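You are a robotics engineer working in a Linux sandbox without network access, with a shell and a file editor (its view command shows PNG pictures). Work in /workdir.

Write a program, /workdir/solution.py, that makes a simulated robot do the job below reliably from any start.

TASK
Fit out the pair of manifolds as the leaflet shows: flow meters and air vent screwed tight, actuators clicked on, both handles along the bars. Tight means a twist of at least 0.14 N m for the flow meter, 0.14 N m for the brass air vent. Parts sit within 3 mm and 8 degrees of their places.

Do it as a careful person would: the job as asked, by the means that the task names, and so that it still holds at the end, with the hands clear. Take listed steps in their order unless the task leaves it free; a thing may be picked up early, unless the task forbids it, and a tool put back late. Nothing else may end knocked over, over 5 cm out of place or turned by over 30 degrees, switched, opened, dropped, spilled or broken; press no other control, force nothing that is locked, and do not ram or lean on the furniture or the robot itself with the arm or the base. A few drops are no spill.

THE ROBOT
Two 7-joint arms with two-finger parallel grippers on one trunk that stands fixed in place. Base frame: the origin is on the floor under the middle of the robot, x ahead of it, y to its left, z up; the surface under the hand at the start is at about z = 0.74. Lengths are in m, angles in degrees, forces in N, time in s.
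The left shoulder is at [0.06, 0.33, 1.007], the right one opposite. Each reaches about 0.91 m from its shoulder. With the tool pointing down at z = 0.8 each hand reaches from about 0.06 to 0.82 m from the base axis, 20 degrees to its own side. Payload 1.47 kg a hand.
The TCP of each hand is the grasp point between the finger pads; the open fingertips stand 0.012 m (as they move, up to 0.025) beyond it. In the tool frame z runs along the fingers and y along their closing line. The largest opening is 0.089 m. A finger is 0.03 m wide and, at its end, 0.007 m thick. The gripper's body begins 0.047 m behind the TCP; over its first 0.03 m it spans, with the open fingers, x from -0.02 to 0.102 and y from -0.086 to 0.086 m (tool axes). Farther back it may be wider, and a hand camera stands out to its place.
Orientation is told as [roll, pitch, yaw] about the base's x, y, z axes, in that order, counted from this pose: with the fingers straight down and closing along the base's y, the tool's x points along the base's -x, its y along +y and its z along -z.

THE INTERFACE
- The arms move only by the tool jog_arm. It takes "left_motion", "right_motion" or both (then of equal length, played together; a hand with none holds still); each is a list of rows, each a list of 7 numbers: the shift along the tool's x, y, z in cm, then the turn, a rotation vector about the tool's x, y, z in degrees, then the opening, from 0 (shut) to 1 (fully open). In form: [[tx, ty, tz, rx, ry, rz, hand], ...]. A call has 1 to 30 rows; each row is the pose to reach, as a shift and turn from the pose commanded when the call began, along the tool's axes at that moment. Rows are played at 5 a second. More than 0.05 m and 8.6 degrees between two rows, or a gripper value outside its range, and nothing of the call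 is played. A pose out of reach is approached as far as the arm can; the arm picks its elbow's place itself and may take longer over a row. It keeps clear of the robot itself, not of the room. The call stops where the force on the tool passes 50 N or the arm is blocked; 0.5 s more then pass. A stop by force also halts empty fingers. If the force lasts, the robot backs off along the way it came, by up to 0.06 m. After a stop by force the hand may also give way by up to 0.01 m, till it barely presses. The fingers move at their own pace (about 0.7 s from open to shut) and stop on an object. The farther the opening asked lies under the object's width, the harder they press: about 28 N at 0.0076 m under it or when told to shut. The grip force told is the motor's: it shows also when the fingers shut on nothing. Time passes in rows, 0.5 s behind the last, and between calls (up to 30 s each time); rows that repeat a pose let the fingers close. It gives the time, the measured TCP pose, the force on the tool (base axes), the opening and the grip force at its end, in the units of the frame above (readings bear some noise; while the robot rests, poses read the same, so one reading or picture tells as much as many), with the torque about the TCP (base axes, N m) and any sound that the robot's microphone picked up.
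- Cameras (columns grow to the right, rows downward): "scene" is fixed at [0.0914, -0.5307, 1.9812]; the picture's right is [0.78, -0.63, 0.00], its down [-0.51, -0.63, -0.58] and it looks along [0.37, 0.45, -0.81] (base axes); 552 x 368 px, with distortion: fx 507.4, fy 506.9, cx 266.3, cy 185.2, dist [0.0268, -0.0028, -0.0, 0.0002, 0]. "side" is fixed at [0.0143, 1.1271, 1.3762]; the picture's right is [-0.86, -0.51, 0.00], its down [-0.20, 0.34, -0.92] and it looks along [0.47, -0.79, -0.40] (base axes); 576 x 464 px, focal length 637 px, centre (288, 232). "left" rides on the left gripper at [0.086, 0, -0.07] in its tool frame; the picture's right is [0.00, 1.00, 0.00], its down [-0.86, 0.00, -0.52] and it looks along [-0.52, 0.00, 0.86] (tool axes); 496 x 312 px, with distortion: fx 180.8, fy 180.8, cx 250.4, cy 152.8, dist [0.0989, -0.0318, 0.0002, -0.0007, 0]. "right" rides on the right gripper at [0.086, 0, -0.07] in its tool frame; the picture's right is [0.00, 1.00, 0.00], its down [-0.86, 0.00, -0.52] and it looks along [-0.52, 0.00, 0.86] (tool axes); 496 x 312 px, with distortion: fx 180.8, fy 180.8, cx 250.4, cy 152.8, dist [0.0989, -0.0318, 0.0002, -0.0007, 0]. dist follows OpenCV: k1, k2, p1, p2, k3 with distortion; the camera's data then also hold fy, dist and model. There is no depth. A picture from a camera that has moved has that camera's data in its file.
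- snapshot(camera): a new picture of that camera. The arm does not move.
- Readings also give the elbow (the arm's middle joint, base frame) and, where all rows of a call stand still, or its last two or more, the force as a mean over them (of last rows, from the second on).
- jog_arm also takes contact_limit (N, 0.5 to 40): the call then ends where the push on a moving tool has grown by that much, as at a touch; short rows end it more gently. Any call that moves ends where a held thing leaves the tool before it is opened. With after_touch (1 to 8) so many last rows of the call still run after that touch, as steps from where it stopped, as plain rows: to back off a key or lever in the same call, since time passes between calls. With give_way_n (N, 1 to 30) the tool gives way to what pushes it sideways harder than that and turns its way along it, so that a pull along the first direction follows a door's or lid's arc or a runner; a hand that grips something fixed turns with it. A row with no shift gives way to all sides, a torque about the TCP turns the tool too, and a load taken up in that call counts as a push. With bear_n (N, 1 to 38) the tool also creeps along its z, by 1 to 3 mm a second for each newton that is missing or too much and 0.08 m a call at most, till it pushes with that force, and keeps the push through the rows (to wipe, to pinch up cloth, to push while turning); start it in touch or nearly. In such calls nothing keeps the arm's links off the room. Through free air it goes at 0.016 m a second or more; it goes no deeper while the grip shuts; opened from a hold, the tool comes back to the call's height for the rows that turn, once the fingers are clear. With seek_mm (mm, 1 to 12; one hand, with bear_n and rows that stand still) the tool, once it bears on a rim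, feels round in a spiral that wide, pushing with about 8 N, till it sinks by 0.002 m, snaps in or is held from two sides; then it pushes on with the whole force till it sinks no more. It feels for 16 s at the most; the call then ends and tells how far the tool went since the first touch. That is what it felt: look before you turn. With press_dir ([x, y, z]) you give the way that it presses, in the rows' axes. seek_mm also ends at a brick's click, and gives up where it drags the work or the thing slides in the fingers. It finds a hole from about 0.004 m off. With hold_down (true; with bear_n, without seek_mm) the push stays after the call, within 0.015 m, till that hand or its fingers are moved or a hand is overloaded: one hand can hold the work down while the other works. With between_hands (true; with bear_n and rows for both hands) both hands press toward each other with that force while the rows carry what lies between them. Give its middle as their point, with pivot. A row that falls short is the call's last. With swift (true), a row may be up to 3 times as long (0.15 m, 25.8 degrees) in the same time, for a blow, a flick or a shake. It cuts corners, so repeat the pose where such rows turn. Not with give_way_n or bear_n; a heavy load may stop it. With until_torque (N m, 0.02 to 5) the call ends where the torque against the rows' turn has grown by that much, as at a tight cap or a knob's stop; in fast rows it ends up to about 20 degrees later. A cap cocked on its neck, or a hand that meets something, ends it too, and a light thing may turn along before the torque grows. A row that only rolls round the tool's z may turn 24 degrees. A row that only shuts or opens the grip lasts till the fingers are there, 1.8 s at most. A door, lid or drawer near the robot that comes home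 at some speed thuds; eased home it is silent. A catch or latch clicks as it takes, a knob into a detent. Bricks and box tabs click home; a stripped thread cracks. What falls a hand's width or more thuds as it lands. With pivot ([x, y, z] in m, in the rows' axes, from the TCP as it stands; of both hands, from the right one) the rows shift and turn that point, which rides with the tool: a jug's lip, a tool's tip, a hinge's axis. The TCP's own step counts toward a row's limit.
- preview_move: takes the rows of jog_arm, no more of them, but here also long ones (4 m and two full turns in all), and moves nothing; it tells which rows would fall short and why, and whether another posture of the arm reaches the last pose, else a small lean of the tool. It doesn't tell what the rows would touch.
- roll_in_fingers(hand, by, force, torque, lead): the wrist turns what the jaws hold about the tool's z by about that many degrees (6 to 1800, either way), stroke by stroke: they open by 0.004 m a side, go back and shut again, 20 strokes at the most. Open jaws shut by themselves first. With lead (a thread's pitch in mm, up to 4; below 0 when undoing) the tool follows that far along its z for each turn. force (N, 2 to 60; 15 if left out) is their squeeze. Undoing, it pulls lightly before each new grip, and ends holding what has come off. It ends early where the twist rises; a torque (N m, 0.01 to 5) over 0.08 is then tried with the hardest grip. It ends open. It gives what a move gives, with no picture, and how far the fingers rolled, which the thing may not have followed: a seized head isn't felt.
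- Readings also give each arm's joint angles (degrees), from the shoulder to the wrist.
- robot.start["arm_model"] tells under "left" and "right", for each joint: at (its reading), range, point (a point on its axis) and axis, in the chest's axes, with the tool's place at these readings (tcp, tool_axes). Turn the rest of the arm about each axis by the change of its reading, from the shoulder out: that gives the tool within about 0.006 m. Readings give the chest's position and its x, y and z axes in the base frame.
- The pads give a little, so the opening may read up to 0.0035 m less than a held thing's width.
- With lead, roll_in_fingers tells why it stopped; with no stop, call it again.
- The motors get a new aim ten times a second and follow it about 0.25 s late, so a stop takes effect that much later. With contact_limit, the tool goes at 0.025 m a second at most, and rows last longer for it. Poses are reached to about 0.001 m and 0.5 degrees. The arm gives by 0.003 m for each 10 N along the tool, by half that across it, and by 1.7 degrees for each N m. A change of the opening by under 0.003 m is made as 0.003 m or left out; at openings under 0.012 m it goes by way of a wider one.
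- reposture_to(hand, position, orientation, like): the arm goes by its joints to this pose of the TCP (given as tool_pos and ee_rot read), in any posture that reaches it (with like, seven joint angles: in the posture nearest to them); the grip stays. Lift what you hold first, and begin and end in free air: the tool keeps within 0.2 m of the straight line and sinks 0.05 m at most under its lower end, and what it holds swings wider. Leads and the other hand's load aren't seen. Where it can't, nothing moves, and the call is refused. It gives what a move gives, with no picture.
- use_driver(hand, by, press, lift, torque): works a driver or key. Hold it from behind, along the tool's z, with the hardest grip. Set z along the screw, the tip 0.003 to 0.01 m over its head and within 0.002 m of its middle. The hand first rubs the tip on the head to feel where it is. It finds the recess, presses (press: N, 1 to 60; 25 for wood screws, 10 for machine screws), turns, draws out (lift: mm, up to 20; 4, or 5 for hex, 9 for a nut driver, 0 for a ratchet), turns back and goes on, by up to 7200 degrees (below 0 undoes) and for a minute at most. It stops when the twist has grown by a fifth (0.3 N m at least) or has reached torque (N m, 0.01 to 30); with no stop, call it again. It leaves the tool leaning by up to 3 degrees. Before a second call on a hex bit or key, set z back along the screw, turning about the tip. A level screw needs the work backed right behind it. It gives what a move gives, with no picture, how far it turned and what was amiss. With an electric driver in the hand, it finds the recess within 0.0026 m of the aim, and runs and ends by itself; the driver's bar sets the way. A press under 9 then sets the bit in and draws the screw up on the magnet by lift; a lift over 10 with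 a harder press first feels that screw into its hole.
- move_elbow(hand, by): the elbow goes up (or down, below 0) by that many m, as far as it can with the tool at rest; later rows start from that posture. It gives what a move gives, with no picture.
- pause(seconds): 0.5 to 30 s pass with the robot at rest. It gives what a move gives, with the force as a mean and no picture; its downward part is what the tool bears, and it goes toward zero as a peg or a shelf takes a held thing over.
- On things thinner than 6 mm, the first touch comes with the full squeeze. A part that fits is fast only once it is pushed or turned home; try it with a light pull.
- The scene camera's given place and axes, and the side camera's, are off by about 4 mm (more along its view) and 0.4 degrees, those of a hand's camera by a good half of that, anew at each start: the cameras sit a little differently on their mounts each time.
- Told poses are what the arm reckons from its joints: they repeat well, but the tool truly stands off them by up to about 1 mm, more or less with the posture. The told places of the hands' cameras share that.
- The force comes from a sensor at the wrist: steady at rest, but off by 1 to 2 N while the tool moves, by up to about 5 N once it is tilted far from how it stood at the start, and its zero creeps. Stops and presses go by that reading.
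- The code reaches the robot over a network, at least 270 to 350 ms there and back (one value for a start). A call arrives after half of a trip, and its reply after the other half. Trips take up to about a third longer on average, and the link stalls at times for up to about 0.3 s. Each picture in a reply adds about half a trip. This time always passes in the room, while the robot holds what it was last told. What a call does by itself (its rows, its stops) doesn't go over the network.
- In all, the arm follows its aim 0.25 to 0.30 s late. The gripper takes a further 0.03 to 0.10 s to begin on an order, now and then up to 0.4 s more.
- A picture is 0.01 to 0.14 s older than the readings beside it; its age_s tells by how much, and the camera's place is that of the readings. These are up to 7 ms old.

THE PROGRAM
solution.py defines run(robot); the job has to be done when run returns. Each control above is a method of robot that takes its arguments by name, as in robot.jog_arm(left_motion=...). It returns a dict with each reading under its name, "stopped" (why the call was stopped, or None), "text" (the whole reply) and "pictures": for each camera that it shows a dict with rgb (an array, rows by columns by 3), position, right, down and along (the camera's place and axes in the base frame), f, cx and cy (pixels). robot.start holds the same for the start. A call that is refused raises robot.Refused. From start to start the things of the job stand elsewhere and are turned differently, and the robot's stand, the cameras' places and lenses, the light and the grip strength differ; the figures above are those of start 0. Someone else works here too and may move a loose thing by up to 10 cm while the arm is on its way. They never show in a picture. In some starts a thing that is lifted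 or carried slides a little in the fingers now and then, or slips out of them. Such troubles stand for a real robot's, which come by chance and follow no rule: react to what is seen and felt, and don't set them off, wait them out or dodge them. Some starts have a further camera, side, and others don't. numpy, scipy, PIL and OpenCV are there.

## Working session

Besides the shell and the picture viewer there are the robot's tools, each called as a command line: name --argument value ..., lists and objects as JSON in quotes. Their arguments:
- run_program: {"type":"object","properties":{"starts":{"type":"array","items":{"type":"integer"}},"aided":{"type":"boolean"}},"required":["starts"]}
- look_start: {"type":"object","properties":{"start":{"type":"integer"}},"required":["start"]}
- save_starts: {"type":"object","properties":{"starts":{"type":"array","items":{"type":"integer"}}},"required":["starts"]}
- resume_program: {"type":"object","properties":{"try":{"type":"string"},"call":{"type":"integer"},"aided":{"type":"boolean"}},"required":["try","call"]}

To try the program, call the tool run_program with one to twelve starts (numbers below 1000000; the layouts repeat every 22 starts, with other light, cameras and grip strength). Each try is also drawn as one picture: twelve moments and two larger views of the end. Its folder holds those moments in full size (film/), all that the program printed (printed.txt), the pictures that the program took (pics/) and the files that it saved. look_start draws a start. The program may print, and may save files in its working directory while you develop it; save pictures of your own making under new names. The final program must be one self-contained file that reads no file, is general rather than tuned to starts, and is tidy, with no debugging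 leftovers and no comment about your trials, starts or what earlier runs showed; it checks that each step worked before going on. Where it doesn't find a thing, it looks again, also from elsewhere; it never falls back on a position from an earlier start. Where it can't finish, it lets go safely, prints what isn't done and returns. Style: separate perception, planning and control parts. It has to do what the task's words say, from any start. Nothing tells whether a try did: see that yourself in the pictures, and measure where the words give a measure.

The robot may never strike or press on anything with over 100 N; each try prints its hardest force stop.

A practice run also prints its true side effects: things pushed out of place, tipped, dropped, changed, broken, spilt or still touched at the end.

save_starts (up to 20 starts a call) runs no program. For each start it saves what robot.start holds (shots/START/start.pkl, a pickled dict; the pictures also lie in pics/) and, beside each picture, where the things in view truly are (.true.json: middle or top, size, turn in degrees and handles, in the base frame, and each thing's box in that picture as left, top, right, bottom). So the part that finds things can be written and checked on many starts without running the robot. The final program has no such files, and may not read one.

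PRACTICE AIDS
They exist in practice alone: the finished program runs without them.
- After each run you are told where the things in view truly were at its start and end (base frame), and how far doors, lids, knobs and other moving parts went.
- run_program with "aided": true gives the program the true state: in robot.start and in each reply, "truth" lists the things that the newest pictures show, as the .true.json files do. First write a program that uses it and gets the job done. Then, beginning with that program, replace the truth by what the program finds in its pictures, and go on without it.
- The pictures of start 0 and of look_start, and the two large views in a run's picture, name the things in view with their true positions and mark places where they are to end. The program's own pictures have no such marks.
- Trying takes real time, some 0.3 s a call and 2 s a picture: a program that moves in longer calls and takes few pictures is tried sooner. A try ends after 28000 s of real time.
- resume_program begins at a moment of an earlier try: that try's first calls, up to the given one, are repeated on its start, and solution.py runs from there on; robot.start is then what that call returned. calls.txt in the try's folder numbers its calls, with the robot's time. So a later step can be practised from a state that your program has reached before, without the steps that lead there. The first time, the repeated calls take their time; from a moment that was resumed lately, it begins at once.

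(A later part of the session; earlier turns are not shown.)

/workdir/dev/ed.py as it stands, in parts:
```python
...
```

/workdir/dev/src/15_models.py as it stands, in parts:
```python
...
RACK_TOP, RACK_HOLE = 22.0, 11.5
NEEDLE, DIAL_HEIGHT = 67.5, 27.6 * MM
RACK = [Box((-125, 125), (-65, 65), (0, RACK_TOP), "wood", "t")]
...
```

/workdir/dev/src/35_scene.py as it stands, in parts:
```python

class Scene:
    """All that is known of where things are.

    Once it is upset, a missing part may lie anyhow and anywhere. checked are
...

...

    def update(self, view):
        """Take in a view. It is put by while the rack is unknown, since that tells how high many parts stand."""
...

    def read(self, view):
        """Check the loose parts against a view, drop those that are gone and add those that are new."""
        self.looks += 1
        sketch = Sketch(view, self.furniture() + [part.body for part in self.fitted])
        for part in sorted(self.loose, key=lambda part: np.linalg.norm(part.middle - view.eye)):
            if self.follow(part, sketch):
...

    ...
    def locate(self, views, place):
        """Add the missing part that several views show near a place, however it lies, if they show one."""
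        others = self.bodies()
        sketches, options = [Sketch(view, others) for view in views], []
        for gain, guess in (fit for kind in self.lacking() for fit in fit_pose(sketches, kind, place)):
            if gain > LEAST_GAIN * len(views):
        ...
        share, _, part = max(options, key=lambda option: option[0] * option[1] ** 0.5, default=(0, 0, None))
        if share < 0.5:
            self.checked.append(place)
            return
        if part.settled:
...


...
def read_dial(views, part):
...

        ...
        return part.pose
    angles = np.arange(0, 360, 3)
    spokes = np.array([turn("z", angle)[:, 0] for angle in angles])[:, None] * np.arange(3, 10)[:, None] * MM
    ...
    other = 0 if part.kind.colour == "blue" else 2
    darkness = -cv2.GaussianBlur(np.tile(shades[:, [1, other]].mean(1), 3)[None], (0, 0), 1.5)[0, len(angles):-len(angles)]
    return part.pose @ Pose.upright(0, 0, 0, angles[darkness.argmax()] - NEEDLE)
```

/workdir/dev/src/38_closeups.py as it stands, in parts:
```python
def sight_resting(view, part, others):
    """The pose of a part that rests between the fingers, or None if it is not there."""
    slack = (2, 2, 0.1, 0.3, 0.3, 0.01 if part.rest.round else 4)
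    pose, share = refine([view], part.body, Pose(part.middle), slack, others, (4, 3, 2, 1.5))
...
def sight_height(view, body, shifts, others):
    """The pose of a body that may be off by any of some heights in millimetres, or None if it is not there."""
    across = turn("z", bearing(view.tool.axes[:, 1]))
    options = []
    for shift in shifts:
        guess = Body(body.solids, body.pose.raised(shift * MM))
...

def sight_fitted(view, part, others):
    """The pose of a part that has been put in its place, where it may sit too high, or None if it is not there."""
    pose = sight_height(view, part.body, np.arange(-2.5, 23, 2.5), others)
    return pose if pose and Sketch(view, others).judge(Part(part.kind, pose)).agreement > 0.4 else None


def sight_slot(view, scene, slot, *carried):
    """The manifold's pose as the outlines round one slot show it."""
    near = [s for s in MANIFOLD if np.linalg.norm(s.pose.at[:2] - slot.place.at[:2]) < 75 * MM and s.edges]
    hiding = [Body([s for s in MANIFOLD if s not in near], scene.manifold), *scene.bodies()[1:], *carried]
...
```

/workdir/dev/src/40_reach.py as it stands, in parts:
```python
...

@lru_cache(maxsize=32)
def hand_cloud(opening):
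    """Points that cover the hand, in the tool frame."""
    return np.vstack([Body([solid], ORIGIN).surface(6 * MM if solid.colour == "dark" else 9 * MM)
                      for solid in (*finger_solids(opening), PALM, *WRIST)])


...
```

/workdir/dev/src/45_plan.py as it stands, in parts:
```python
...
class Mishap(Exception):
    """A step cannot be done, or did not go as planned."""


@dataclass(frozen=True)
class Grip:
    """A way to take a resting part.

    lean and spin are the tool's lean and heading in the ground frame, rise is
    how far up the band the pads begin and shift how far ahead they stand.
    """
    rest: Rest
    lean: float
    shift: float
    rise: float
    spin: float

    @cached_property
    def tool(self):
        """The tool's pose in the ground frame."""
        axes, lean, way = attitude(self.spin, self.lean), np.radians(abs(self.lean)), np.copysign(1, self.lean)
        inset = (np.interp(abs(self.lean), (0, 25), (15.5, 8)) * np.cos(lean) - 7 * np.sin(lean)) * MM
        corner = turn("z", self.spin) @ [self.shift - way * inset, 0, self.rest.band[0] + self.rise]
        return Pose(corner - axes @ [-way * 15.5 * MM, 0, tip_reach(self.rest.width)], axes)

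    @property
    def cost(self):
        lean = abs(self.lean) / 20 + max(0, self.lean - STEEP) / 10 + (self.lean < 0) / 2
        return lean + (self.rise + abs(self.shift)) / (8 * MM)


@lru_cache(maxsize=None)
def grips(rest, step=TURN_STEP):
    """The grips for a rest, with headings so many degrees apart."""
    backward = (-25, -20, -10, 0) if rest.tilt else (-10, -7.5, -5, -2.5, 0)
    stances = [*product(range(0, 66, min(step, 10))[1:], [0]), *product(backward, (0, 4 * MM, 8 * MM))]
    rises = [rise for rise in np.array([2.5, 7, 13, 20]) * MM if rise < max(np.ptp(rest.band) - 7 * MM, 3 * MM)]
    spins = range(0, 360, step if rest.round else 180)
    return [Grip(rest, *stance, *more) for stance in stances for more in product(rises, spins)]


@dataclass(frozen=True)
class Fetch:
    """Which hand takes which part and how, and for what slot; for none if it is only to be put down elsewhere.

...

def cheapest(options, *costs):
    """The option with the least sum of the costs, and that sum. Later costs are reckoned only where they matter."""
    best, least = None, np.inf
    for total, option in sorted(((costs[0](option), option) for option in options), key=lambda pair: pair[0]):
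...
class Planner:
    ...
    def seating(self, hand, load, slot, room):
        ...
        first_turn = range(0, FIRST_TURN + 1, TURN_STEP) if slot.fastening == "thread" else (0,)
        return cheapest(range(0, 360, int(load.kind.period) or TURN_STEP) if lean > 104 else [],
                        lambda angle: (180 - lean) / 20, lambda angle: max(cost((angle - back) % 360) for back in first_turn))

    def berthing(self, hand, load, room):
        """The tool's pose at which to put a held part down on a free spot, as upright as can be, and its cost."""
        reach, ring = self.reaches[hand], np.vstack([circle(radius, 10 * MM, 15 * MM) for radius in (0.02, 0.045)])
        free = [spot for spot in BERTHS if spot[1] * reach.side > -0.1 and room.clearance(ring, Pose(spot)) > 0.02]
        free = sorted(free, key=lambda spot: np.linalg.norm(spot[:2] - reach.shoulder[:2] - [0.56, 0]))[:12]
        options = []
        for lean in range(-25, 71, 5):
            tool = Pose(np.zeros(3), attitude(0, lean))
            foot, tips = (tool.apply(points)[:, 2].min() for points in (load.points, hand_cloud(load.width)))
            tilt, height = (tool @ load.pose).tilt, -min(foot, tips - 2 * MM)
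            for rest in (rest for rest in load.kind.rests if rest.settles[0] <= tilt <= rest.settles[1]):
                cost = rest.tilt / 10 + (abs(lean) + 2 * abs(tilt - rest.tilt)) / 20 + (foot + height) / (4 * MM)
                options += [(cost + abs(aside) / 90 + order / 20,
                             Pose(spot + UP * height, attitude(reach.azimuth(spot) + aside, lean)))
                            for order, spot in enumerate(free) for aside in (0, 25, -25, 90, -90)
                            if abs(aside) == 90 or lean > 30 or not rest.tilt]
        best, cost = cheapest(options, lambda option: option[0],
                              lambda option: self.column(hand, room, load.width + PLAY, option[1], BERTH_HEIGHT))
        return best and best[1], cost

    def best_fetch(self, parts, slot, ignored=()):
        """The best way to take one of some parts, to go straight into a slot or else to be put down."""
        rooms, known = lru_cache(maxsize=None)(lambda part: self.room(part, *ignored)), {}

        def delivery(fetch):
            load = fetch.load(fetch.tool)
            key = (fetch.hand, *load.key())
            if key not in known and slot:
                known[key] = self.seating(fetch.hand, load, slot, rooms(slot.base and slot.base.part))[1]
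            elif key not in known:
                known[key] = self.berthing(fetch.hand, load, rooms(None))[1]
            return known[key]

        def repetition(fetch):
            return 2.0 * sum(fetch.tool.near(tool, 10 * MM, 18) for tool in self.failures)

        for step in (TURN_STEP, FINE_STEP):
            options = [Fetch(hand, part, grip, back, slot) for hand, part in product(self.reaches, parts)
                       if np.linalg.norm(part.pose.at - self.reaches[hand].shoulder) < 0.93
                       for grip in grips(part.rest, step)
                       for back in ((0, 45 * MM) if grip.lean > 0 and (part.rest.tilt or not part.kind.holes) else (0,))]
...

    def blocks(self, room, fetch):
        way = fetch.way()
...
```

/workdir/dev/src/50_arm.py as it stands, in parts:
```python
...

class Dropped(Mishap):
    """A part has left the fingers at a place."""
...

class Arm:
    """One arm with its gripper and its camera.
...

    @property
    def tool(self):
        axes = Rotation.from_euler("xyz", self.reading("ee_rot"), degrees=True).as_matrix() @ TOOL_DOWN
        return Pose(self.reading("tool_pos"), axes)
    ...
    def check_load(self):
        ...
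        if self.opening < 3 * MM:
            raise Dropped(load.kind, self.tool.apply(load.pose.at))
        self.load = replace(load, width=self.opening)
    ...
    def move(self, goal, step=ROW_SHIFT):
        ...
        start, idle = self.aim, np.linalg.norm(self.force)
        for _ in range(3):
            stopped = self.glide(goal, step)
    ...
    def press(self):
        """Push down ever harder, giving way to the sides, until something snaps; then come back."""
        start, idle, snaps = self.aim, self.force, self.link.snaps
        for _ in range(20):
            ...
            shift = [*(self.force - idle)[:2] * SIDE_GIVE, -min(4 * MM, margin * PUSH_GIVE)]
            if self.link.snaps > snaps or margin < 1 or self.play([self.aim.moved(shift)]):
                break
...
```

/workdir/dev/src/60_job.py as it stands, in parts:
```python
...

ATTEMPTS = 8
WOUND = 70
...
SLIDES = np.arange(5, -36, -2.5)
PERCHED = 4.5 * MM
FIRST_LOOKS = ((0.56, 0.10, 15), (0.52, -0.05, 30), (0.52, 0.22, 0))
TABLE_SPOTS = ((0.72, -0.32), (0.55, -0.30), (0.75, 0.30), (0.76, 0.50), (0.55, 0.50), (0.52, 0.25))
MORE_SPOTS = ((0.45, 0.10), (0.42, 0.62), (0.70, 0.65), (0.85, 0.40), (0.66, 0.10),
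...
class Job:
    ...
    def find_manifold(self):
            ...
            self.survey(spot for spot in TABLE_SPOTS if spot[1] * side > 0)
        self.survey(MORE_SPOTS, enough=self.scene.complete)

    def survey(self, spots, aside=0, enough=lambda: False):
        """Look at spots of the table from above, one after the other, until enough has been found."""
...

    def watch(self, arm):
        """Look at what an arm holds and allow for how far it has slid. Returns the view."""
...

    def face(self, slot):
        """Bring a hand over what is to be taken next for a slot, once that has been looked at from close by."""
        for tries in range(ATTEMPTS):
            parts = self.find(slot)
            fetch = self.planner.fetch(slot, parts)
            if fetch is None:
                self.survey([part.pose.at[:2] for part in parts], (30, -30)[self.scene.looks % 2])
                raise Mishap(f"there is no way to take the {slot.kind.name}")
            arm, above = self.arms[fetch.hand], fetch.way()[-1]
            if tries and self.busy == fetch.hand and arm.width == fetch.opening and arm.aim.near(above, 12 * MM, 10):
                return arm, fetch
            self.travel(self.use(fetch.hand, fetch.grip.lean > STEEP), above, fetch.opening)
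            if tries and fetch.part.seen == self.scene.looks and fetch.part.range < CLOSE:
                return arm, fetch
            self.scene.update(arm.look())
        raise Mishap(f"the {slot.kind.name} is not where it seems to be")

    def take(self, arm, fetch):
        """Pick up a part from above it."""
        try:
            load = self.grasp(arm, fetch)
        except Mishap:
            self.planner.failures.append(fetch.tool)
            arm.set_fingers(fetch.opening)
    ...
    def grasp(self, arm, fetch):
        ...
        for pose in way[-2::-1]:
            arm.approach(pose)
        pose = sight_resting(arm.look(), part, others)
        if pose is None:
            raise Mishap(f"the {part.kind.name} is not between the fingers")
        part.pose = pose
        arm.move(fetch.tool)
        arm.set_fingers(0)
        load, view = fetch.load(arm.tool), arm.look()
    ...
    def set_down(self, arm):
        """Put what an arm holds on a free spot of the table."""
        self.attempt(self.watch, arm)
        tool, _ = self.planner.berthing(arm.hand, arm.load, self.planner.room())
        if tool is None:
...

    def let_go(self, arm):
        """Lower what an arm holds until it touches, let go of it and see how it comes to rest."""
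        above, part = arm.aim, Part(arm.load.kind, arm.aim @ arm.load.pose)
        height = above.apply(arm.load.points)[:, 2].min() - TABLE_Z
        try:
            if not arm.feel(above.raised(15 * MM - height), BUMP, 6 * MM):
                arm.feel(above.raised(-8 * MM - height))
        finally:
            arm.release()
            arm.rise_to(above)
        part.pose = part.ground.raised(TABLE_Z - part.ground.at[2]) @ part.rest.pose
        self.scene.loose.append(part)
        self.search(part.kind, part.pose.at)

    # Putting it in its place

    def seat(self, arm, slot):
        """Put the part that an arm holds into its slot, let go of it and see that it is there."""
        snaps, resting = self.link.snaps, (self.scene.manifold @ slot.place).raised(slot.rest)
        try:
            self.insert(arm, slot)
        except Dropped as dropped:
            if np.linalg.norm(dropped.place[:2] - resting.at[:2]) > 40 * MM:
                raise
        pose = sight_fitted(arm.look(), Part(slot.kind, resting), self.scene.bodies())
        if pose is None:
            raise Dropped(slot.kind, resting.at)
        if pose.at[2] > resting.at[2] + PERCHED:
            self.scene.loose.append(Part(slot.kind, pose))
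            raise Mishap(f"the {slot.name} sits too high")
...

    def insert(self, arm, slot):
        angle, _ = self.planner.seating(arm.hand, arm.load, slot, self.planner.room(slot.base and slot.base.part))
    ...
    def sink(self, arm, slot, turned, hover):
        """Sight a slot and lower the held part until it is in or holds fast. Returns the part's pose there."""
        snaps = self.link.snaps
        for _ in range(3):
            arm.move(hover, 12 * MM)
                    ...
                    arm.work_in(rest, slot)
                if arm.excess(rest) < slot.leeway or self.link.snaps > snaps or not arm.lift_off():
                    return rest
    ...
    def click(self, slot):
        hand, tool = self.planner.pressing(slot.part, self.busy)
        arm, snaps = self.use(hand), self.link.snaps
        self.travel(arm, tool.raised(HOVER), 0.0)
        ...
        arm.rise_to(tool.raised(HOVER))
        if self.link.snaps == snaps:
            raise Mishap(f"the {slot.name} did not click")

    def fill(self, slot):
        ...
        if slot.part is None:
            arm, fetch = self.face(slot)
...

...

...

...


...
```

```bash
cd /workdir; cat > /tmp/e1.py <<'E'
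exec(open('/workdir/dev/ed.py').read())
# ---- closeups
sub('38_closeups.py','''    """The pose of a part that rests between the fingers, or None if it is not there."""
''','''    """The pose of a part that rests between the fingers, or None if the view shows that it is not there."""
    if not view.shows(part.body, others):
        return part.pose
''')
sub('38_closeups.py','''    """The pose of a body that may be off by any of some heights in millimetres, or None if it is not there."""
''','''    """The pose of a body that may be off by any of some heights in millimetres, or None if it is not there."""
    if not view.shows(body, others):
        return body.pose
''')
between('38_closeups.py','def sight_fitted','def sight_slot','''def sight_fitted(view, part, others):
    """The pose of a part that has been put in its place, where it may sit too high, or None if it is not there."""
    pose = sight_height(view, part.body, np.arange(-2.5, 23, 2.5), others)
    if pose is None or Sketch(view, others).judge(Part(part.kind, pose)).novelty < -0.1:
        return None
    return read_dial([view], Part(part.kind, pose))


''')
# ---- scene
sub('35_scene.py','''        self.looks += 1
        sketch =''','''        self.looks += 1
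        self.upset = self.upset and bool(self.lacking() or any(part.stray for part in self.loose))
        sketch =''')
sub('35_scene.py','''    def update(self, view):''','''    def sits(self, part, slot):
        """Whether a part rests in a slot, turned the right way."""
        offset, period = (self.manifold @ slot.place).inverse() @ part.pose, part.kind.period
        return (np.hypot(*offset.at[:2]) < 3 * MM and -PERCHED < offset.at[2] < slot.rest + PERCHED and offset.tilt < 8
                and not (period and abs(wrap(offset.yaw, period)) > ASKEW))

    def update(self, view):''')
sub('35_scene.py','''

class Scene:''','''

PERCHED, ASKEW = 4.5 * MM, 5.5


class Scene:''')
sub('35_scene.py','''        others = self.bodies()
        sketches, options''','''        others = self.bodies()
        self.checked.append(place)
        sketches, options''')
sub('35_scene.py','''        if share < 0.5:
            self.checked.append(place)
            return''','''        if share < 0.5:
            return''')
# ---- planner
between('45_plan.py','@dataclass(frozen=True)\nclass Grip','@dataclass(frozen=True)\nclass Load','''@dataclass(frozen=True)
class Grip:
    """A way to take a resting part, in its ground frame.

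    The jaws shut to width over spot, which is as low as the pads may begin.
    spin and lean are the tool's heading and lean, shift is how far ahead of
    spot the pads stand and rise how far above it they begin. doubt is the cost
    of not knowing how the part will turn as the jaws shut.
    """
    width: float
    spot: tuple
    spin: float
    lean: float
    shift: float
    rise: float
    doubt: float = 0.0

    @cached_property
    def tool(self):
        """The tool's pose in the ground frame."""
        axes, lean, way = attitude(self.spin, self.lean), np.radians(abs(self.lean)), np.copysign(1, self.lean)
        inset = (np.interp(abs(self.lean), (0, 25), (15.5, 8)) * np.cos(lean) - 7 * np.sin(lean)) * MM
        corner = self.spot + turn("z", self.spin) @ [self.shift - way * inset, 0, self.rise]
        return Pose(corner - axes @ [-way * 15.5 * MM, 0, tip_reach(min(self.width, 42 * MM))], axes)

    @property
    def cost(self):
        lean = abs(self.lean) / 20 + max(0, self.lean - STEEP) / 10 + (self.lean < 0) / 2
        return lean + (self.rise + abs(self.shift)) / (8 * MM) + self.doubt


def stances(step, backward, depth):
    """The leans, shifts and rises with which the pads meet a band of some depth."""
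    leans = [*product(range(0, 66, min(step, 10))[1:], [0]), *product(backward, (0, 4 * MM, 8 * MM))]
    rises = [rise for rise in np.array([2.5, 7, 13, 20]) * MM if rise < max(depth - 7 * MM, 3 * MM)]
    return [(*lean, rise) for lean, rise in product(leans, rises)]


@lru_cache(maxsize=None)
def grips(rest, step=TURN_STEP):
    """The grips that take a part in a rest squarely, with headings so many degrees apart."""
    kind, width, (low, high), backward = rest.kind, rest.kind.width, rest.kind.band, (-10, -7.5, -5, -2.5, 0)
    if rest.tilt:
        high = rest.pose.apply(UP * kind.hold)[2]
        width, low, backward = kind.span or width, max(0.0, high - 14 * MM), (-25, -20, -10, 0)
    return [Grip(width, (0, 0, low), spin, *stance)
            for stance in stances(step, backward, high - low) for spin in range(0, 360, step if rest.round else 180)]


def rough_grips(part):
    """Grips from all sides, which pinch a part where it is widest, however it lies."""
    points, found = part.ground.local(part.pose.apply(part.kind.points)), []
    for spin in range(0, 360, TURN_STEP):
        turned = points @ turn("z", spin)
        least, most = turned.min(0), turned.max(0)
        contacts = [turned[np.abs(turned[:, 1] - limit[1]) < 1.5 * MM] for limit in (least, most)]
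        start, end = np.max([side.min(0) for side in contacts], 0), np.min([side.max(0) for side in contacts], 0)
        width, low = most[1] - least[1], max(least[2], end[2] - 20 * MM, most[2] - 55 * MM)
        spot = tuple(turn("z", spin) @ [(start[0] + end[0]) / 2, (least[1] + most[1]) / 2, low])
        doubt = 1 + width / (30 * MM) + 6 * max(0.0, start[0] - end[0]) / width
        found += [Grip(width, spot, spin, *stance, doubt) for stance in stances(TURN_STEP, (-10, 0), end[2] - low)]
    return found


@dataclass(frozen=True)
class Fetch:
    """Which hand takes which part and how, and for what slot; for none if it is only to be put down elsewhere.

    The last back metres of the hand's way run along the fingers.
    """
    hand: str
    part: Part
    grip: Grip
    back: float
    slot: Slot

    @property
    def tool(self):
        return self.part.ground @ self.grip.tool

    @property
    def opening(self):
        return self.grip.width + PLAY

    def load(self, tool):
        """The part as the jaws hold it once they have shut at a pose, squared it and brought it to their middle."""
        held = tool.inverse() @ self.part.pose
        middle = (tool.inverse() @ self.part.ground).apply(self.grip.spot + UP * 10 * MM)
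        if self.grip.doubt:
            square = np.zeros(3)
        elif self.part.kind.span:
            across = held.axes[:, 0 if self.part.rest.tilt else 1]
            square = np.cross(across, [0, np.sign(across[1]), 0])
        else:
            square = np.cross(held.axes[:, 2], [0, -held.axes[1, 2], 0])
        held = held.spun(turn_about(np.degrees(square)), middle).moved([0, -middle[1], 0])
        return Load(self.part.kind, held, self.grip.width)

    def way(self):
        """The tool's poses from the grip to where the fingertips are over all loose parts."""
        drawn = self.tool.moved(-self.back * self.tool.axes[:, 2])
        lowest = drawn.apply(hand_cloud(self.grip.width))[:, 2].min()
        level = max(OVER_PARTS, self.part.body.corners()[:, 2].max() + 15 * MM) + 3 * MM
        return [self.tool, *[drawn] * bool(self.back), drawn.raised(level - lowest)]


''')
sub('45_plan.py','''

def cheapest(options''','''
    def landings(self):
        """For each lean, the cost of how the part comes to rest if it is put down so, and the tool's pose over the spot."""
        for lean in range(-25, 71, 5):
            tool = Pose(np.zeros(3), attitude(0, lean))
            foot, tips = ((points @ tool.axes[2]).min() for points in (self.points, hand_cloud(self.width)))
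            tilt, height = (tool @ self.pose).tilt, -min(foot, tips - 2 * MM)
            rest = self.kind.settles(tilt)
            yield rest / 10 + (abs(lean) + 2 * abs(tilt - rest)) / 20 + (foot + height) / (4 * MM), tool.raised(height)


def cheapest(options''')
sub('45_plan.py','''    @property
    def points(self):
        return self.pose.apply(self.kind.points)''','''    @cached_property
    def points(self):
        return self.pose.apply(self.kind.points)''')
sub('45_plan.py','''        return cheapest(range(0, 360, int(load.kind.period) or TURN_STEP) if lean > 104 else [],
                        lambda angle: (180 - lean) / 20, lambda angle: max(cost((angle - back) % 360) for back in first_turn))
''','''        period = int(load.kind.period) or TURN_STEP
        return cheapest(range(0, 360, period if load.kind.span else TURN_STEP) if lean > 104 else [],
                        lambda angle: (180 - lean) / 20 + AWKWARD * bool(angle % period),
                        lambda angle: max(cost((angle - back) % 360) for back in first_turn))
''')
between('45_plan.py','    def berthing(','    def blocks(','''    def berthing(self, hand, load, room):
        """The tool's pose at which to put a held part down on a free spot, and its cost.

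        The part should stand there, or else lie across the arm's direction.
        """
        reach, ring = self.reaches[hand], np.vstack([circle(radius, 10 * MM, 15 * MM) for radius in (0.02, 0.045)])
        free = [spot for spot in BERTHS if spot[1] * reach.side > -0.1 and room.clearance(ring, Pose(spot)) > 0.02]
        free = sorted(free, key=lambda spot: np.linalg.norm(spot[:2] - reach.shoulder[:2] - [0.56, 0]))[:12]
        options = []
        for (cost, tool), aside in product(load.landings(), range(-90, 91, 30)):
            cost += abs(aside) / 90 + 3 * (Pose.upright(0, 0, 0, aside) @ tool @ load.pose).axes[0, 2] ** 2
            options += [(cost + order / 20, Pose.upright(*spot, reach.azimuth(spot) + aside) @ tool)
                        for order, spot in enumerate(free)]
        best, cost = cheapest(options, lambda option: option[0],
                              lambda option: self.column(hand, room, load.width + PLAY, option[1], BERTH_HEIGHT))
        return best and best[1], cost

    def choices(self, part, slot, step):
        """The ways to take a part. Rough grips will do only if it is to be put down again."""
        ways = (grips(part.rest, step) if part.settled else []) + ([] if slot else rough_grips(part))
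        backs = (0, 45 * MM) if part.ground.at[2] < TABLE_Z + 2 * MM else (0,)
        return [Fetch(hand, part, grip, back, slot) for hand, reach in self.reaches.items()
                if np.linalg.norm(part.pose.at - reach.shoulder) < 0.95
                for grip, back in product(ways, backs) if grip.lean > 0 or not back]

    def best_fetch(self, parts, slot, ignored=()):
        """The best way to take one of some parts, to go straight into a slot or else to be put down."""
        rooms, known = lru_cache(maxsize=None)(lambda part: self.room(part, *ignored)), {}

        def delivery(fetch):
            load = fetch.load(fetch.tool)
            key = (fetch.hand, *load.key())
            if key not in known and slot:
                known[key] = self.seating(fetch.hand, load, slot, rooms(slot.base and slot.base.part))[1]
            elif key not in known:
                known[key] = min(cost for cost, _ in load.landings())
            return known[key]

        def berth(fetch):
            return 0.0 if slot else self.berthing(fetch.hand, fetch.load(fetch.tool), rooms(None))[1] - delivery(fetch)

        for step in (TURN_STEP, FINE_STEP):
            best, cost = cheapest(
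                [fetch for part in parts for fetch in self.choices(part, slot, step)],
                lambda f: f.grip.cost + bool(f.back) / 2 + (f.part.pose.at[1] * self.reaches[f.hand].side < -0.1),
                lambda f: self.reaches[f.hand].strain(f.tool),
                lambda f: 2.0 * sum(f.tool.near(tool, 10 * MM, 18) for tool in self.failures),
                lambda f: np.inf if rooms(f.part).clearance(hand_cloud(f.opening), f.tool) < TIGHT else 0.0,
                delivery,
                lambda f: self.reaches[f.hand].strain(f.way()[-1]) / 10,
                lambda f: crowding(rooms(f.part), f.opening, f.way()),
                lambda f: cramping(self.reaches[f.hand], rooms(f.part), f.way()),
                berth)
            if cost < AWKWARD or (best and not slot):
                break
        return best

    def fetch(self, slot, parts):
        """What to take next for a slot: one of some parts, or else a loose part that is in their way, or None."""
        for goal in (slot, None):
            if fetch := self.best_fetch(parts, goal):
                return fetch
        for goal in (slot, None):
            if fetch := self.best_fetch(parts, goal, self.scene.loose):
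                others = [part for part in self.scene.loose if part is not fetch.part]
                if clearing := self.best_fetch([part for part in others if self.blocks(Room([part.body]), fetch)], None):
                    return clearing
        return None

''')
sub('40_reach.py','''@lru_cache(maxsize=32)
def hand_cloud(opening):
    """Points that cover the hand, in the tool frame."""
    return np.vstack([Body([solid], ORIGIN).surface(6 * MM if solid.colour == "dark" else 9 * MM)
                      for solid in (*finger_solids(opening), PALM, *WRIST)])
''','''@lru_cache(maxsize=256)
def hand_cloud(opening):
    """Points that cover the hand, in the tool frame."""
    return np.vstack([Body([solid], ORIGIN).surface(6 * MM if solid.colour == "dark" else 9 * MM)
                      for solid in (*finger_solids(opening), PALM, *WRIST)])
''')
sub('45_plan.py','''    """A step cannot be done, or did not go as planned."""
''','''    """A step cannot be done, or did not go as planned."""


class Impasse(Mishap):
    """A mishap that trying again is unlikely to cure."""
''')
# ---- arm
between('50_arm.py','class Dropped(','class Arm:','''class Lost(Mishap):
    """A part has gone astray at a place."""

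    def __init__(self, kind, place, how):
        super().__init__(f"the {kind.name} {how}")
        self.kind, self.place = kind, place


class Link:
    """The robot's controls, its newest readings and whether it has heard something snap."""

    def __init__(self, robot):
        self.robot, self.readings, self.snapped = robot, dict(robot.start), False

    def call(self, control, **arguments):
        try:
            reply = getattr(self.robot, control)(**arguments)
        except self.robot.Refused as refusal:
            raise Mishap(f"{control} was refused: {refusal}") from refusal
        self.readings.update(reply)
        self.snapped |= any(line.startswith("heard") and "snap" in line for line in reply["text"].splitlines())
        return reply


''')
sub('50_arm.py','raise Dropped(load.kind, self.tool.apply(load.pose.at))','raise Lost(load.kind, self.tool.apply(load.pose.at), "slipped out of the fingers")')
sub('50_arm.py','start, idle, snaps = self.aim, self.force, self.link.snaps','start, idle = self.aim, self.force')
sub('50_arm.py','if self.link.snaps > snaps or margin','if self.link.snapped or margin')
# ---- job
J='60_job.py'
sub(J,'ATTEMPTS = 8','ATTEMPTS = 12')
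sub(J,'PERCHED = 4.5 * MM\n','')
sub(J,'''TABLE_SPOTS =''','''CLOSE_LOOKS = ((-65, 0), (0, 28), (65, 0))
TABLE_SPOTS =''')
sub(J,'enough=self.scene.complete)','enough=lambda: not self.scene.lacking())')
between(J,'    def survey(','    def watch(','''    def look_at(self, target, aside, lean, distance):
        """A view of a point from the hand on its side; from where that hand is if it cannot get there."""
        arm = self.use("left" if target[1] > 0 else "right")
        try:
            self.travel(arm, self.planner.viewpoint(arm.hand, target, aside, lean, distance), OPEN)
        except Mishap as mishap:
            print(f"A look is left out: {mishap}")
        return arm.look()

    def review(self, view, aside=0):
        """Take in a view, and look from three sides at whatever in it may be a part that has gone astray."""
        scene = self.scene
        scene.update(view)
        for place in scene.leads(view) if scene.upset else ():
            if scene.lacking() and all(np.linalg.norm(place - other) > 25 * MM for other in scene.checked):
                scene.locate([self.look_at(place, aside + more, lean, 0.19) for more, lean in CLOSE_LOOKS], place)

    def survey(self, spots, aside=0, enough=lambda: False):
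        """Look at spots of the table from above, one after the other, until enough has been found."""
        for x, y in spots:
            if enough():
                return
            away = min(np.linalg.norm(arm.reach.shoulder[:2] - [x, y]) for arm in self.arms.values())
            lean = np.interp(away, (0.3, 0.48, 0.66, 0.85), (0, 28, 28, STEEP - 1))
            self.review(self.look_at(np.array([x, y, TABLE_Z]), aside, lean, 0.31), aside)

    def search(self, kind, place, asides=(0,)):
        """Look for the missing parts of a kind, standing or fallen: at a place, and then farther and farther off."""
        place = tuple(place[:2])
        spots = sorted(TABLE_SPOTS + MORE_SPOTS,
                       key=lambda spot: (spot[1] * place[1] < 0, np.linalg.norm(np.subtract(spot, place))))
        for aside in asides:
            self.scene.upset, self.scene.checked = True, []
            self.survey([place, *spots], aside, lambda: self.scene.missing(kind) <= 0)

    def find(self, slot):
        """The loose parts that will do for a slot; only the one that is on it, if one is. Look if none is known."""
        def known():
            return [part for part in self.scene.loose if part.kind is slot.kind]

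        place = (self.scene.manifold @ slot.place).at
        if not known():
            self.search(slot.kind, place, (0, 40, -40))
        if not known():
            raise Impasse(f"no {slot.kind.name} is to be seen")
        return [part for part in known() if np.linalg.norm(part.pose.at - place) < 30 * MM] or known()

''')
between(J,'    def face(','    def take(','''    def face(self, slot):
        """Bring a hand over what is to be taken next for a slot, once that has been looked at from close by.

        Strays go first, since they get harder to reach as the manifold fills.
        """
        for tries in range(ATTEMPTS):
            parts = self.find(slot)
            fetch = (self.planner.fetch(slot, [part for part in parts if part.stray])
                     or self.planner.fetch(slot, [part for part in parts if not part.stray]))
            if fetch is None:
                self.survey([part.pose.at[:2] for part in parts], (30, -30)[self.scene.looks % 2])
                raise Impasse(f"there is no way to take the {slot.kind.name}")
            arm, above = self.arms[fetch.hand], fetch.way()[-1]
            if tries and self.busy == fetch.hand and arm.aim.near(above, 12 * MM, 10):
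                arm.set_fingers(fetch.opening)
                return arm, fetch
            self.travel(self.use(fetch.hand, fetch.grip.lean > STEEP), above, fetch.opening)
            if tries and fetch.part.seen == self.scene.looks and fetch.part.range < CLOSE:
                return arm, fetch
            self.review(arm.look())
        raise Impasse(f"the {slot.kind.name} is not where it seems to be")

''')
sub(J,'''            if tries and self.busy == fetch.hand and arm.aim.near(above, 12 * MM, 10):
                arm.set_fingers(fetch.opening)
''','''            if tries and self.busy == fetch.hand and abs(arm.width - fetch.opening) < MM and arm.aim.near(above, 12 * MM, 10):
''')
sub(J,'''            arm.approach(pose)
        pose = sight_resting''','''            arm.approach(pose)
        if fetch.slot is None:
            arm.set_fingers(0)
            if arm.opening < 3 * MM:
                raise Mishap(f"the fingers have missed the {part.kind.name}")
            return replace(fetch.load(arm.tool), width=arm.opening)
        pose = sight_resting''')
sub(J,'''        self.attempt(self.watch, arm)
''','')
between(J,'    def let_go(','    def insert(','''    def let_go(self, arm):
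        """Lower what an arm holds until it touches or the fingers are down, let go of it and see how it comes to rest."""
        above, load = arm.aim, arm.load
        foot, tips = (above.apply(points)[:, 2].min() - TABLE_Z for points in (load.points, hand_cloud(load.width)))
        try:
            if not arm.feel(above.raised(15 * MM - min(foot, tips)), BUMP, 6 * MM):
                arm.feel(above.raised(2 * MM - tips))
        finally:
            arm.release()
            arm.rise_to(above)
        self.search(load.kind, above.at)

    # Putting it in its place

    def seat(self, arm, slot):
        """Put the part that an arm holds into its slot and let go of it. Returns the part as it is then seen."""
        resting = (self.scene.manifold @ slot.place).raised(slot.rest)
        try:
            self.insert(arm, slot)
        except Lost as lost:
            if np.linalg.norm(lost.place[:2] - resting.at[:2]) > 40 * MM:
                raise
        pose = sight_fitted(arm.look(), Part(slot.kind, resting), self.scene.bodies())
        if pose is None:
            raise Lost(slot.kind, resting.at, "is not seen in its place")
        self.scene.loose.append(Part(slot.kind, pose))
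        return self.scene.loose[-1]

''')
sub(J,'''        snaps = self.link.snaps
        for _ in range(3):''','''        for _ in range(3):''')
sub(J,'or self.link.snaps > snaps or not','or self.link.snapped or not')
sub(J,'arm, snaps = self.use(hand), self.link.snaps','arm = self.use(hand)')
sub(J,'if self.link.snaps == snaps:','if not self.link.snapped:')
between(J,'    def fill(','    def empty_hands(','''    def fill(self, slot):
        """Fetch, seat and fasten one part, going on from where an earlier attempt ended."""
        if slot.part is None:
            part = self.find(slot)[0]
            if not self.scene.sits(part, slot):
                arm, fetch = self.face(slot)
                self.take(arm, fetch)
                if fetch.slot is None:
                    return
                part = self.seat(arm, slot)
            if not self.scene.sits(part, slot):
                raise Mishap(f"the {slot.name} does not sit right")
            slot.part, part.pose = part, (self.scene.manifold @ slot.place).raised(slot.rest)
            self.scene.loose.remove(part)
            self.scene.fitted.append(part)
        if slot.fastening == "thread":
            self.screw(slot)
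        if slot.fastening == "click" and not self.link.snapped:
            self.click(slot)
        slot.part.pose, slot.done = self.scene.manifold @ slot.place, True

    def attempt(self, step, *arguments):
        """Try a step. If it goes wrong, say so, look for what is lost and return the mishap."""
        try:
            step(*arguments)
        except Mishap as mishap:
            print(f"Trouble: {mishap}")
            if isinstance(mishap, Lost):
                self.attempt(self.search, mishap.kind, mishap.place)
            return mishap
        return None

''')
between(J,'    def work(','def run(','''    def work(self):
        self.find_manifold()
        for slot in self.slots:
            patience, self.link.snapped = ATTEMPTS, False
            while patience > 0 and not slot.done and (slot.base is None or slot.base.done):
                patience -= ATTEMPTS / 2 if isinstance(self.attempt(self.fill, slot), Impasse) else 1
                self.empty_hands()
        self.park()


''')
E
python /tmp/e1.py && cat > /tmp/r4.py <<'E'
exec(open('/workdir/dev/lib.py').read())
for run in sorted(glob.glob('runs/027_*')):
    run=run.split('/')[-1]; out=[]
    with open(f'runs/{run}/rec.pkl','rb') as f:
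        while True:
            try: name,n,args,res,T=pickle.load(f)
            except EOFError: break
            if name=='sight_fitted' and 'thermo' in args[1][1]:
                v,p,o=unplain(args,f'runs/{run}'); o=[b for b in o if b]
                q=sight_fitted(v,p,o); t=[t for t in T if t['name']==p.kind.name]
                out.append(f"{n} dial {wrap(q.yaw-p.pose.yaw):.1f} true {wrap(t[0]['yaw']+90-p.pose.yaw):.1f}")
    print(run,*out,sep=' | ')
E
OMP_NUM_THREADS=1 python /tmp/r4.py
```

```text
027_start22 | 643 dial 4.5 true 3.3 | 666 dial 1.5 true 1.3
027_start27 | 677 dial 1.5 true 0.7 | 700 dial 1.5 true 1.7
027_start36 | 990 dial 1.5 true -0.1 | 1014 dial 1.5 true -0.1
027_start40 | 693 dial 1.5 true 3.2 | 714 dial 1.5 true 3.2
027_start42 | 630 dial -1.5 true -0.2 | 651 dial 1.5 true 1.8
027_start44 | 682 dial 4.5 true 3.0 | 706 dial -1.5 true 2.0
027_start45 | 656 dial 1.5 true 1.6 | 680 dial 1.5 true 3.6
027_start46 | 634 dial 1.5 true 3.3 | 655 dial 1.5 true 1.3
027_start47 | 627 dial -1.5 true -2.0 | 648 dial 1.5 true 2.0
027_start48 | 640 dial 1.5 true 0.9 | 664 dial -1.5 true -0.1
```

```bash
cd /workdir; python - <<'E'
exec(open('/workdir/dev/ed.py').read())
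sub('35_scene.py','angles = np.arange(0, 360, 3)','angles = np.arange(360)')
sub('35_scene.py','(0, 0), 1.5)[0,','(0, 0), 4.5)[0,')
E
cat >> /tmp/r4.py <<'E'
for run in sorted(glob.glob('runs/027_*')):
    run=run.split('/')[-1]; out=[]
    with open(f'runs/{run}/rec.pkl','rb') as f:
        while True:
            try: name,n,args,res,T=pickle.load(f)
            except EOFError: break
            if name=='update' and n>560:
                S,v=unplain(args,f'runs/{run}')
                for p in S.loose:
                    t=[t for t in T if t['name']==p.kind.name]
                    if p.kind.period==360 and t and np.linalg.norm(p.middle-v.eye)<0.2 and v.sees(p.middle[None])[0]:
                        q,_=S.measure([v],p,p); out.append(f"{p.kind.name[0]} {wrap(q.pose.yaw-t[0]['yaw']-90):.1f}")
    print(run,*out,sep=' | ')
E
OMP_NUM_THREADS=1 python /tmp/r4.py
```

```text
027_start22 | 643 dial 3.5 true 3.3 | 666 dial 1.5 true 1.3
027_start27 | 677 dial 1.5 true 0.7 | 700 dial 1.5 true 1.7
027_start36 | 990 dial 0.5 true -0.1 | 1014 dial 0.5 true -0.1
027_start40 | 693 dial 2.5 true 3.2 | 714 dial 2.5 true 3.2
027_start42 | 630 dial -1.5 true -0.2 | 651 dial 0.5 true 1.8
027_start44 | 682 dial 3.5 true 3.0 | 706 dial -0.5 true 2.0
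027_start45 | 656 dial 0.5 true 1.6 | 680 dial 2.5 true 3.6
027_start46 | 634 dial 1.5 true 3.3 | 655 dial 0.5 true 1.3
027_start47 | 627 dial -0.5 true -2.0 | 648 dial 0.5 true 2.0
027_start48 | 640 dial 0.5 true 0.9 | 664 dial -0.5 true -0.1
027_start22 | b -2.1 | r -1.6
027_start27 | b -0.3 | r -0.8
027_start36 | b -0.3 | r -0.3
027_start40 | b -2.4 | r -2.4
027_start42 | b 0.6 | r -0.9
027_start44 | b -2.4 | r -1.9
027_start45 | b -1.1 | r -2.1 | r -1.6
027_start46 | r -2.4 | b -2.4 | r -1.9
027_start47 | b 0.1 | r -1.9
027_start48 | b -0.3 | r -1.3
```

```bash
cd /workdir; sed -i 's/NEEDLE, DIAL_HEIGHT = 67.5,/NEEDLE, DIAL_HEIGHT = 66.5,/' dev/src/15_models.py; cat > dev/fuzz.py <<'E'
"""fuzz.py first last : fallen parts against the planner"""
exec(open('/workdir/dev/lib.py').read())
st=pickle.load(open('/workdir/shots/0/start.pkl','rb'))
RE={h:Reach(st['arm_model'][h],Pose(np.array(st['chest position']),squared(st['chest axes']))) for h in ('left','right')}
@lru_cache(maxsize=None)
def _lay(s):
    f=f'/tmp/lay{s}.pkl'
    if not os.path.exists(f):
        V,T,M=survey(s); P,R=true_parts(T); S=Scene(M); S.rack=R
        S.loose=[Part(k,p if k.period!=360 else p@Pose.upright(0,0,0,90)) if k.period else Part(k,Pose(p.at,M.axes)) for k,p in P]
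        pickle.dump(plain(S),open(f,'wb'))
    return pickle.load(open(f,'rb'))
def layout(s): return unplain(_lay(s))
def true_load(f):
    L=f.load(f.tool)
    if not f.grip.doubt: return L
    p=f.part.pose; y=f.tool.axes[:,1]
    w=lambda a: np.ptp(p.spun(turn('z',a),f.part.centre).apply(L.kind.points)@y)
    a=0
    for _ in range(40):
        b=min((a,a-3,a+3),key=lambda a:round(w(a),4))
        if b==a: break
        a=b
    return Load(L.kind,f.tool.inverse()@p.spun(turn('z',a),f.part.centre),w(a))
class Player:
    def __init__(s,S):
        s.S=S; s.PL=Planner(S,RE); s.out=[]; s.at={h:r.home for h,r in RE.items()}; s.Q={h:r.home_joints for h,r in RE.items()}
    def go(s,h,goal,cloud):
        try: r=s.PL.route(h,s.Q[h],s.at[h],goal,cloud)
        except Mishap as e: s.out.append('ROUTE!'); r=[goal]
        P=RE[h].postures(s.Q[h],*r); s.Q[h]=P[-1]; s.at[h]=goal
        if not all(map(RE[h].sound,P)): s.out.append(f'UNSOUND'); s.Q[h]=RE[h].postures(RE[h].home_joints,goal)[-1]
    def park(s,h): s.go(h,RE[h].home,hand_cloud(0.04)); s.Q[h]=RE[h].home_joints
    def fill(s,sl,only=None):
        S,PL,out,M=s.S,s.PL,s.out,s.S.manifold
        for _ in range(6):
            t1=time.time(); parts=[p for p in S.loose if p.kind is sl.kind]
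            f=PL.fetch(sl,[p for p in parts if p.stray] or parts); t1=time.time()-t1
            if f is None: out.append(f'NOWAY[{t1:.0f}s]'); return False
            if only or f.grip.lean>STEEP or slant(s.at[f.hand])>STEEP or max(abs(s.Q[f.hand][[2,4]]))>70: s.park(f.hand)
            s.go(f.hand,f.way()[-1],hand_cloud(f.opening))
            L=f.load(f.tool); S.loose.remove(f.part); cl=np.vstack([hand_cloud(L.width),L.points])
            o=f'{sl.name[0]}{sl.name[-1]}:{f.hand[0]}{f.grip.lean}'+(f'+{f.grip.rise*1000:.0f}' if f.grip.rise>0.003 else '')+'b'*bool(f.back)+(f'R{f.grip.spin}' if f.grip.doubt else '')+(f'[{t1:.0f}s]' if t1>4 else '')
            if f.slot is None:
                tl,c=PL.berthing(f.hand,L,PL.room()); s.go(f.hand,tl.raised(0.09),cl)
                p=Part(L.kind,tl@true_load(f).pose,stray=True); r=[r for r in L.kind.rests if r.tilt==L.kind.settles(p.pose.tilt)][0]
                if r.tilt==0 and L.kind.period==360: r=L.kind.rests[1]
                out.append(f'{o}>STAGE{"" if L.kind is sl.kind else L.kind.name}(l{slant(tl):.0f} t{p.pose.tilt:.0f}>{r.tilt})')
                g=r.ground(p.pose); p.pose=Pose(np.r_[g.at[:2],TABLE_Z],g.axes)@r.pose; S.loose.append(p); continue
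            a,c=PL.seating(f.hand,L,sl,PL.room(sl.base and sl.base.part))
            tool=M@sl.place@Pose.upright(0,0,0,a)@L.pose.inverse()
            s.go(f.hand,tool.raised(sl.top+HOVER),cl); o+=f'>l{slant(tool):.0f}'*int(f.part.pose.tilt>5)
            f.part.pose=M@sl.place@Pose.upright(0,0,0,a); f.part.stray=False
            if not S.sits(f.part,sl): S.loose.append(f.part); out.append(o+'TURN'); continue
            sl.part=f.part; S.fitted.append(f.part)
            if only: s.park(f.hand)
            elif sl.fastening=='thread':
                h,tl,sw=PL.stance(sl,f.hand); o+=f'/{h[0]}{180-tl.tilt:.0f}x{sw}'; s.go(h,tl.raised(0.06),hand_cloud(f.opening))
            elif sl.fastening=='click':
                h,tl=PL.pressing(f.part,f.hand); o+=f'/{h[0]}{180-tl.tilt:.0f}'*int(slant(tl)>1); s.go(h,tl.raised(HOVER),hand_cloud(0.0))
            out.append(o); return True
        out.append('LOOP'); return False
def case(seed):
    rng=np.random.default_rng(seed); S=layout(seed%22); slots=leaflet(); k=rng.integers(len(slots)); M=S.manifold
    for sl in slots[:k+1]:
        p=min((p for p in S.loose if p.kind is sl.kind),key=lambda p:p.pose.at[0]); S.loose.remove(p); origin=p.pose.at
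        if sl is not slots[k]: p.pose=M@sl.place; sl.part=p; S.fitted.append(p)
    kind=sl.kind; rest=kind.rests[rng.integers(bool(kind.holes),len(kind.rests))]
    while True:
        xy=(origin+(M.apply(sl.place.at)-origin)*rng.uniform(0,1))[:2]+rng.normal(0,0.05,2); yaw=rng.uniform(0,360)
        for z in (0,BOARD_TOP*MM,RACK_TOP*MM):
            pose=Pose.upright(*xy,TABLE_Z+z,yaw)@rest.pose; pts=pose.apply(kind.points)
            under=Pose.upright(*xy,TABLE_Z+z-MM).at[None]
            if min(b.distance(pts).min() for b in S.bodies())>-1e-4 and (z==0 or min(b.distance(under).min() for b in S.furniture())<0): break
        else: continue
        break
    S.loose.append(Part(kind,pose,stray=True)); return S,sl,f'{kind.name} t{rest.tilt} at{(xy*1000).round().astype(int)} z{z*1000:.0f} y{yaw:.0f} M{(M.local(pose.at)[:2]*1000).round().astype(int)}'
if sys.argv[0].endswith('fuzz.py'):
    if sys.argv[1]=='normal':
        for s in eval(sys.argv[2]):
            t=time.time(); P=Player(layout(s))
            for sl in leaflet(): P.fill(sl)
            print(s,'%.0fs'%(time.time()-t),*P.out,flush=True)
    else:
        for seed in eval(sys.argv[1]):
            S,sl,text=case(seed); P=Player(S); ok=P.fill(sl,True); print(seed,'ok  ' if ok else 'FAIL',text,*P.out,flush=True)
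E
export OMP_NUM_THREADS=1; (timeout 560 python dev/fuzz.py normal "range(22)" > /tmp/fn.txt 2>&1 &) ; timeout 560 python dev/fuzz.py "range(40)"; cut -c1-220 /tmp/fn.txt | head -8
```

```text
Traceback (most recent call last):
  File "/workdir/dev/fuzz.py", line 81, in <module>
    t=time.time(); P=Player(layout(s))
                            ~~~~~~^^^
  File "/workdir/dev/fuzz.py", line 13, in layout
    def layout(s): return unplain(_lay(s))
                                  ~~~~^^^
  File "/workdir/dev/fuzz.py", line 9, in _layTraceback (most recent call last):
  File "/workdir/dev/fuzz.py", line 86, in <module>
    S,sl,text=case(seed); P=Player(S); ok=P.fill(sl,True); print(seed,'ok  ' if ok else 'FAIL',text,*P.out,flush=True)
              ~~~~^^^^^^
  File "/workdir/dev/fuzz.py", line 64, in case
    rng=np.random.default_rng(seed); S=layout(seed%22); slots=leaflet(); k=rng.integers(len(slots)); M=S.manifold
                                       ~~~~~~^^^^^^^^^
  File "/workdir/dev/fuzz.py", line 13, in layout
    def layout(s): return unplain(_lay(s))
                                  ~~~~^^^
  File "/workdir/dev/fuzz.py", line 9, in _lay
    V,T,M=survey(s); P,R=true_parts(T); S=Scene(M); S.rack=R
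          ~~~~~~^^^
  File "<string>", line 5, in survey
IndexError: list index out of range
```

```bash
cd /workdir; ls -d runs/01[23]_*; ls /tmp/cal*.pkl
```

```text
runs/012_start22
runs/012_start23
runs/012_start24
runs/012_start25
runs/012_start26
runs/012_start27
runs/012_start28
runs/012_start29
runs/012_start30
runs/012_start31
runs/012_start32
runs/013_start33
runs/013_start34
runs/013_start35
runs/013_start36
runs/013_start37
runs/013_start38
runs/013_start39
runs/013_start40
runs/013_start41
runs/013_start42
runs/013_start43
/tmp/cal22.pkl
/tmp/cal23.pkl
/tmp/cal24.pkl
/tmp/cal25.pkl
/tmp/cal26.pkl
/tmp/cal27.pkl
/tmp/cal28.pkl
/tmp/cal29.pkl
/tmp/cal30.pkl
/tmp/cal31.pkl
/tmp/cal32.pkl
/tmp/cal33.pkl
/tmp/cal34.pkl
/tmp/cal35.pkl
/tmp/cal36.pkl
/tmp/cal37.pkl
/tmp/cal38.pkl
/tmp/cal39.pkl
/tmp/cal40.pkl
/tmp/cal41.pkl
/tmp/cal42.pkl
/tmp/cal43.pkl
```

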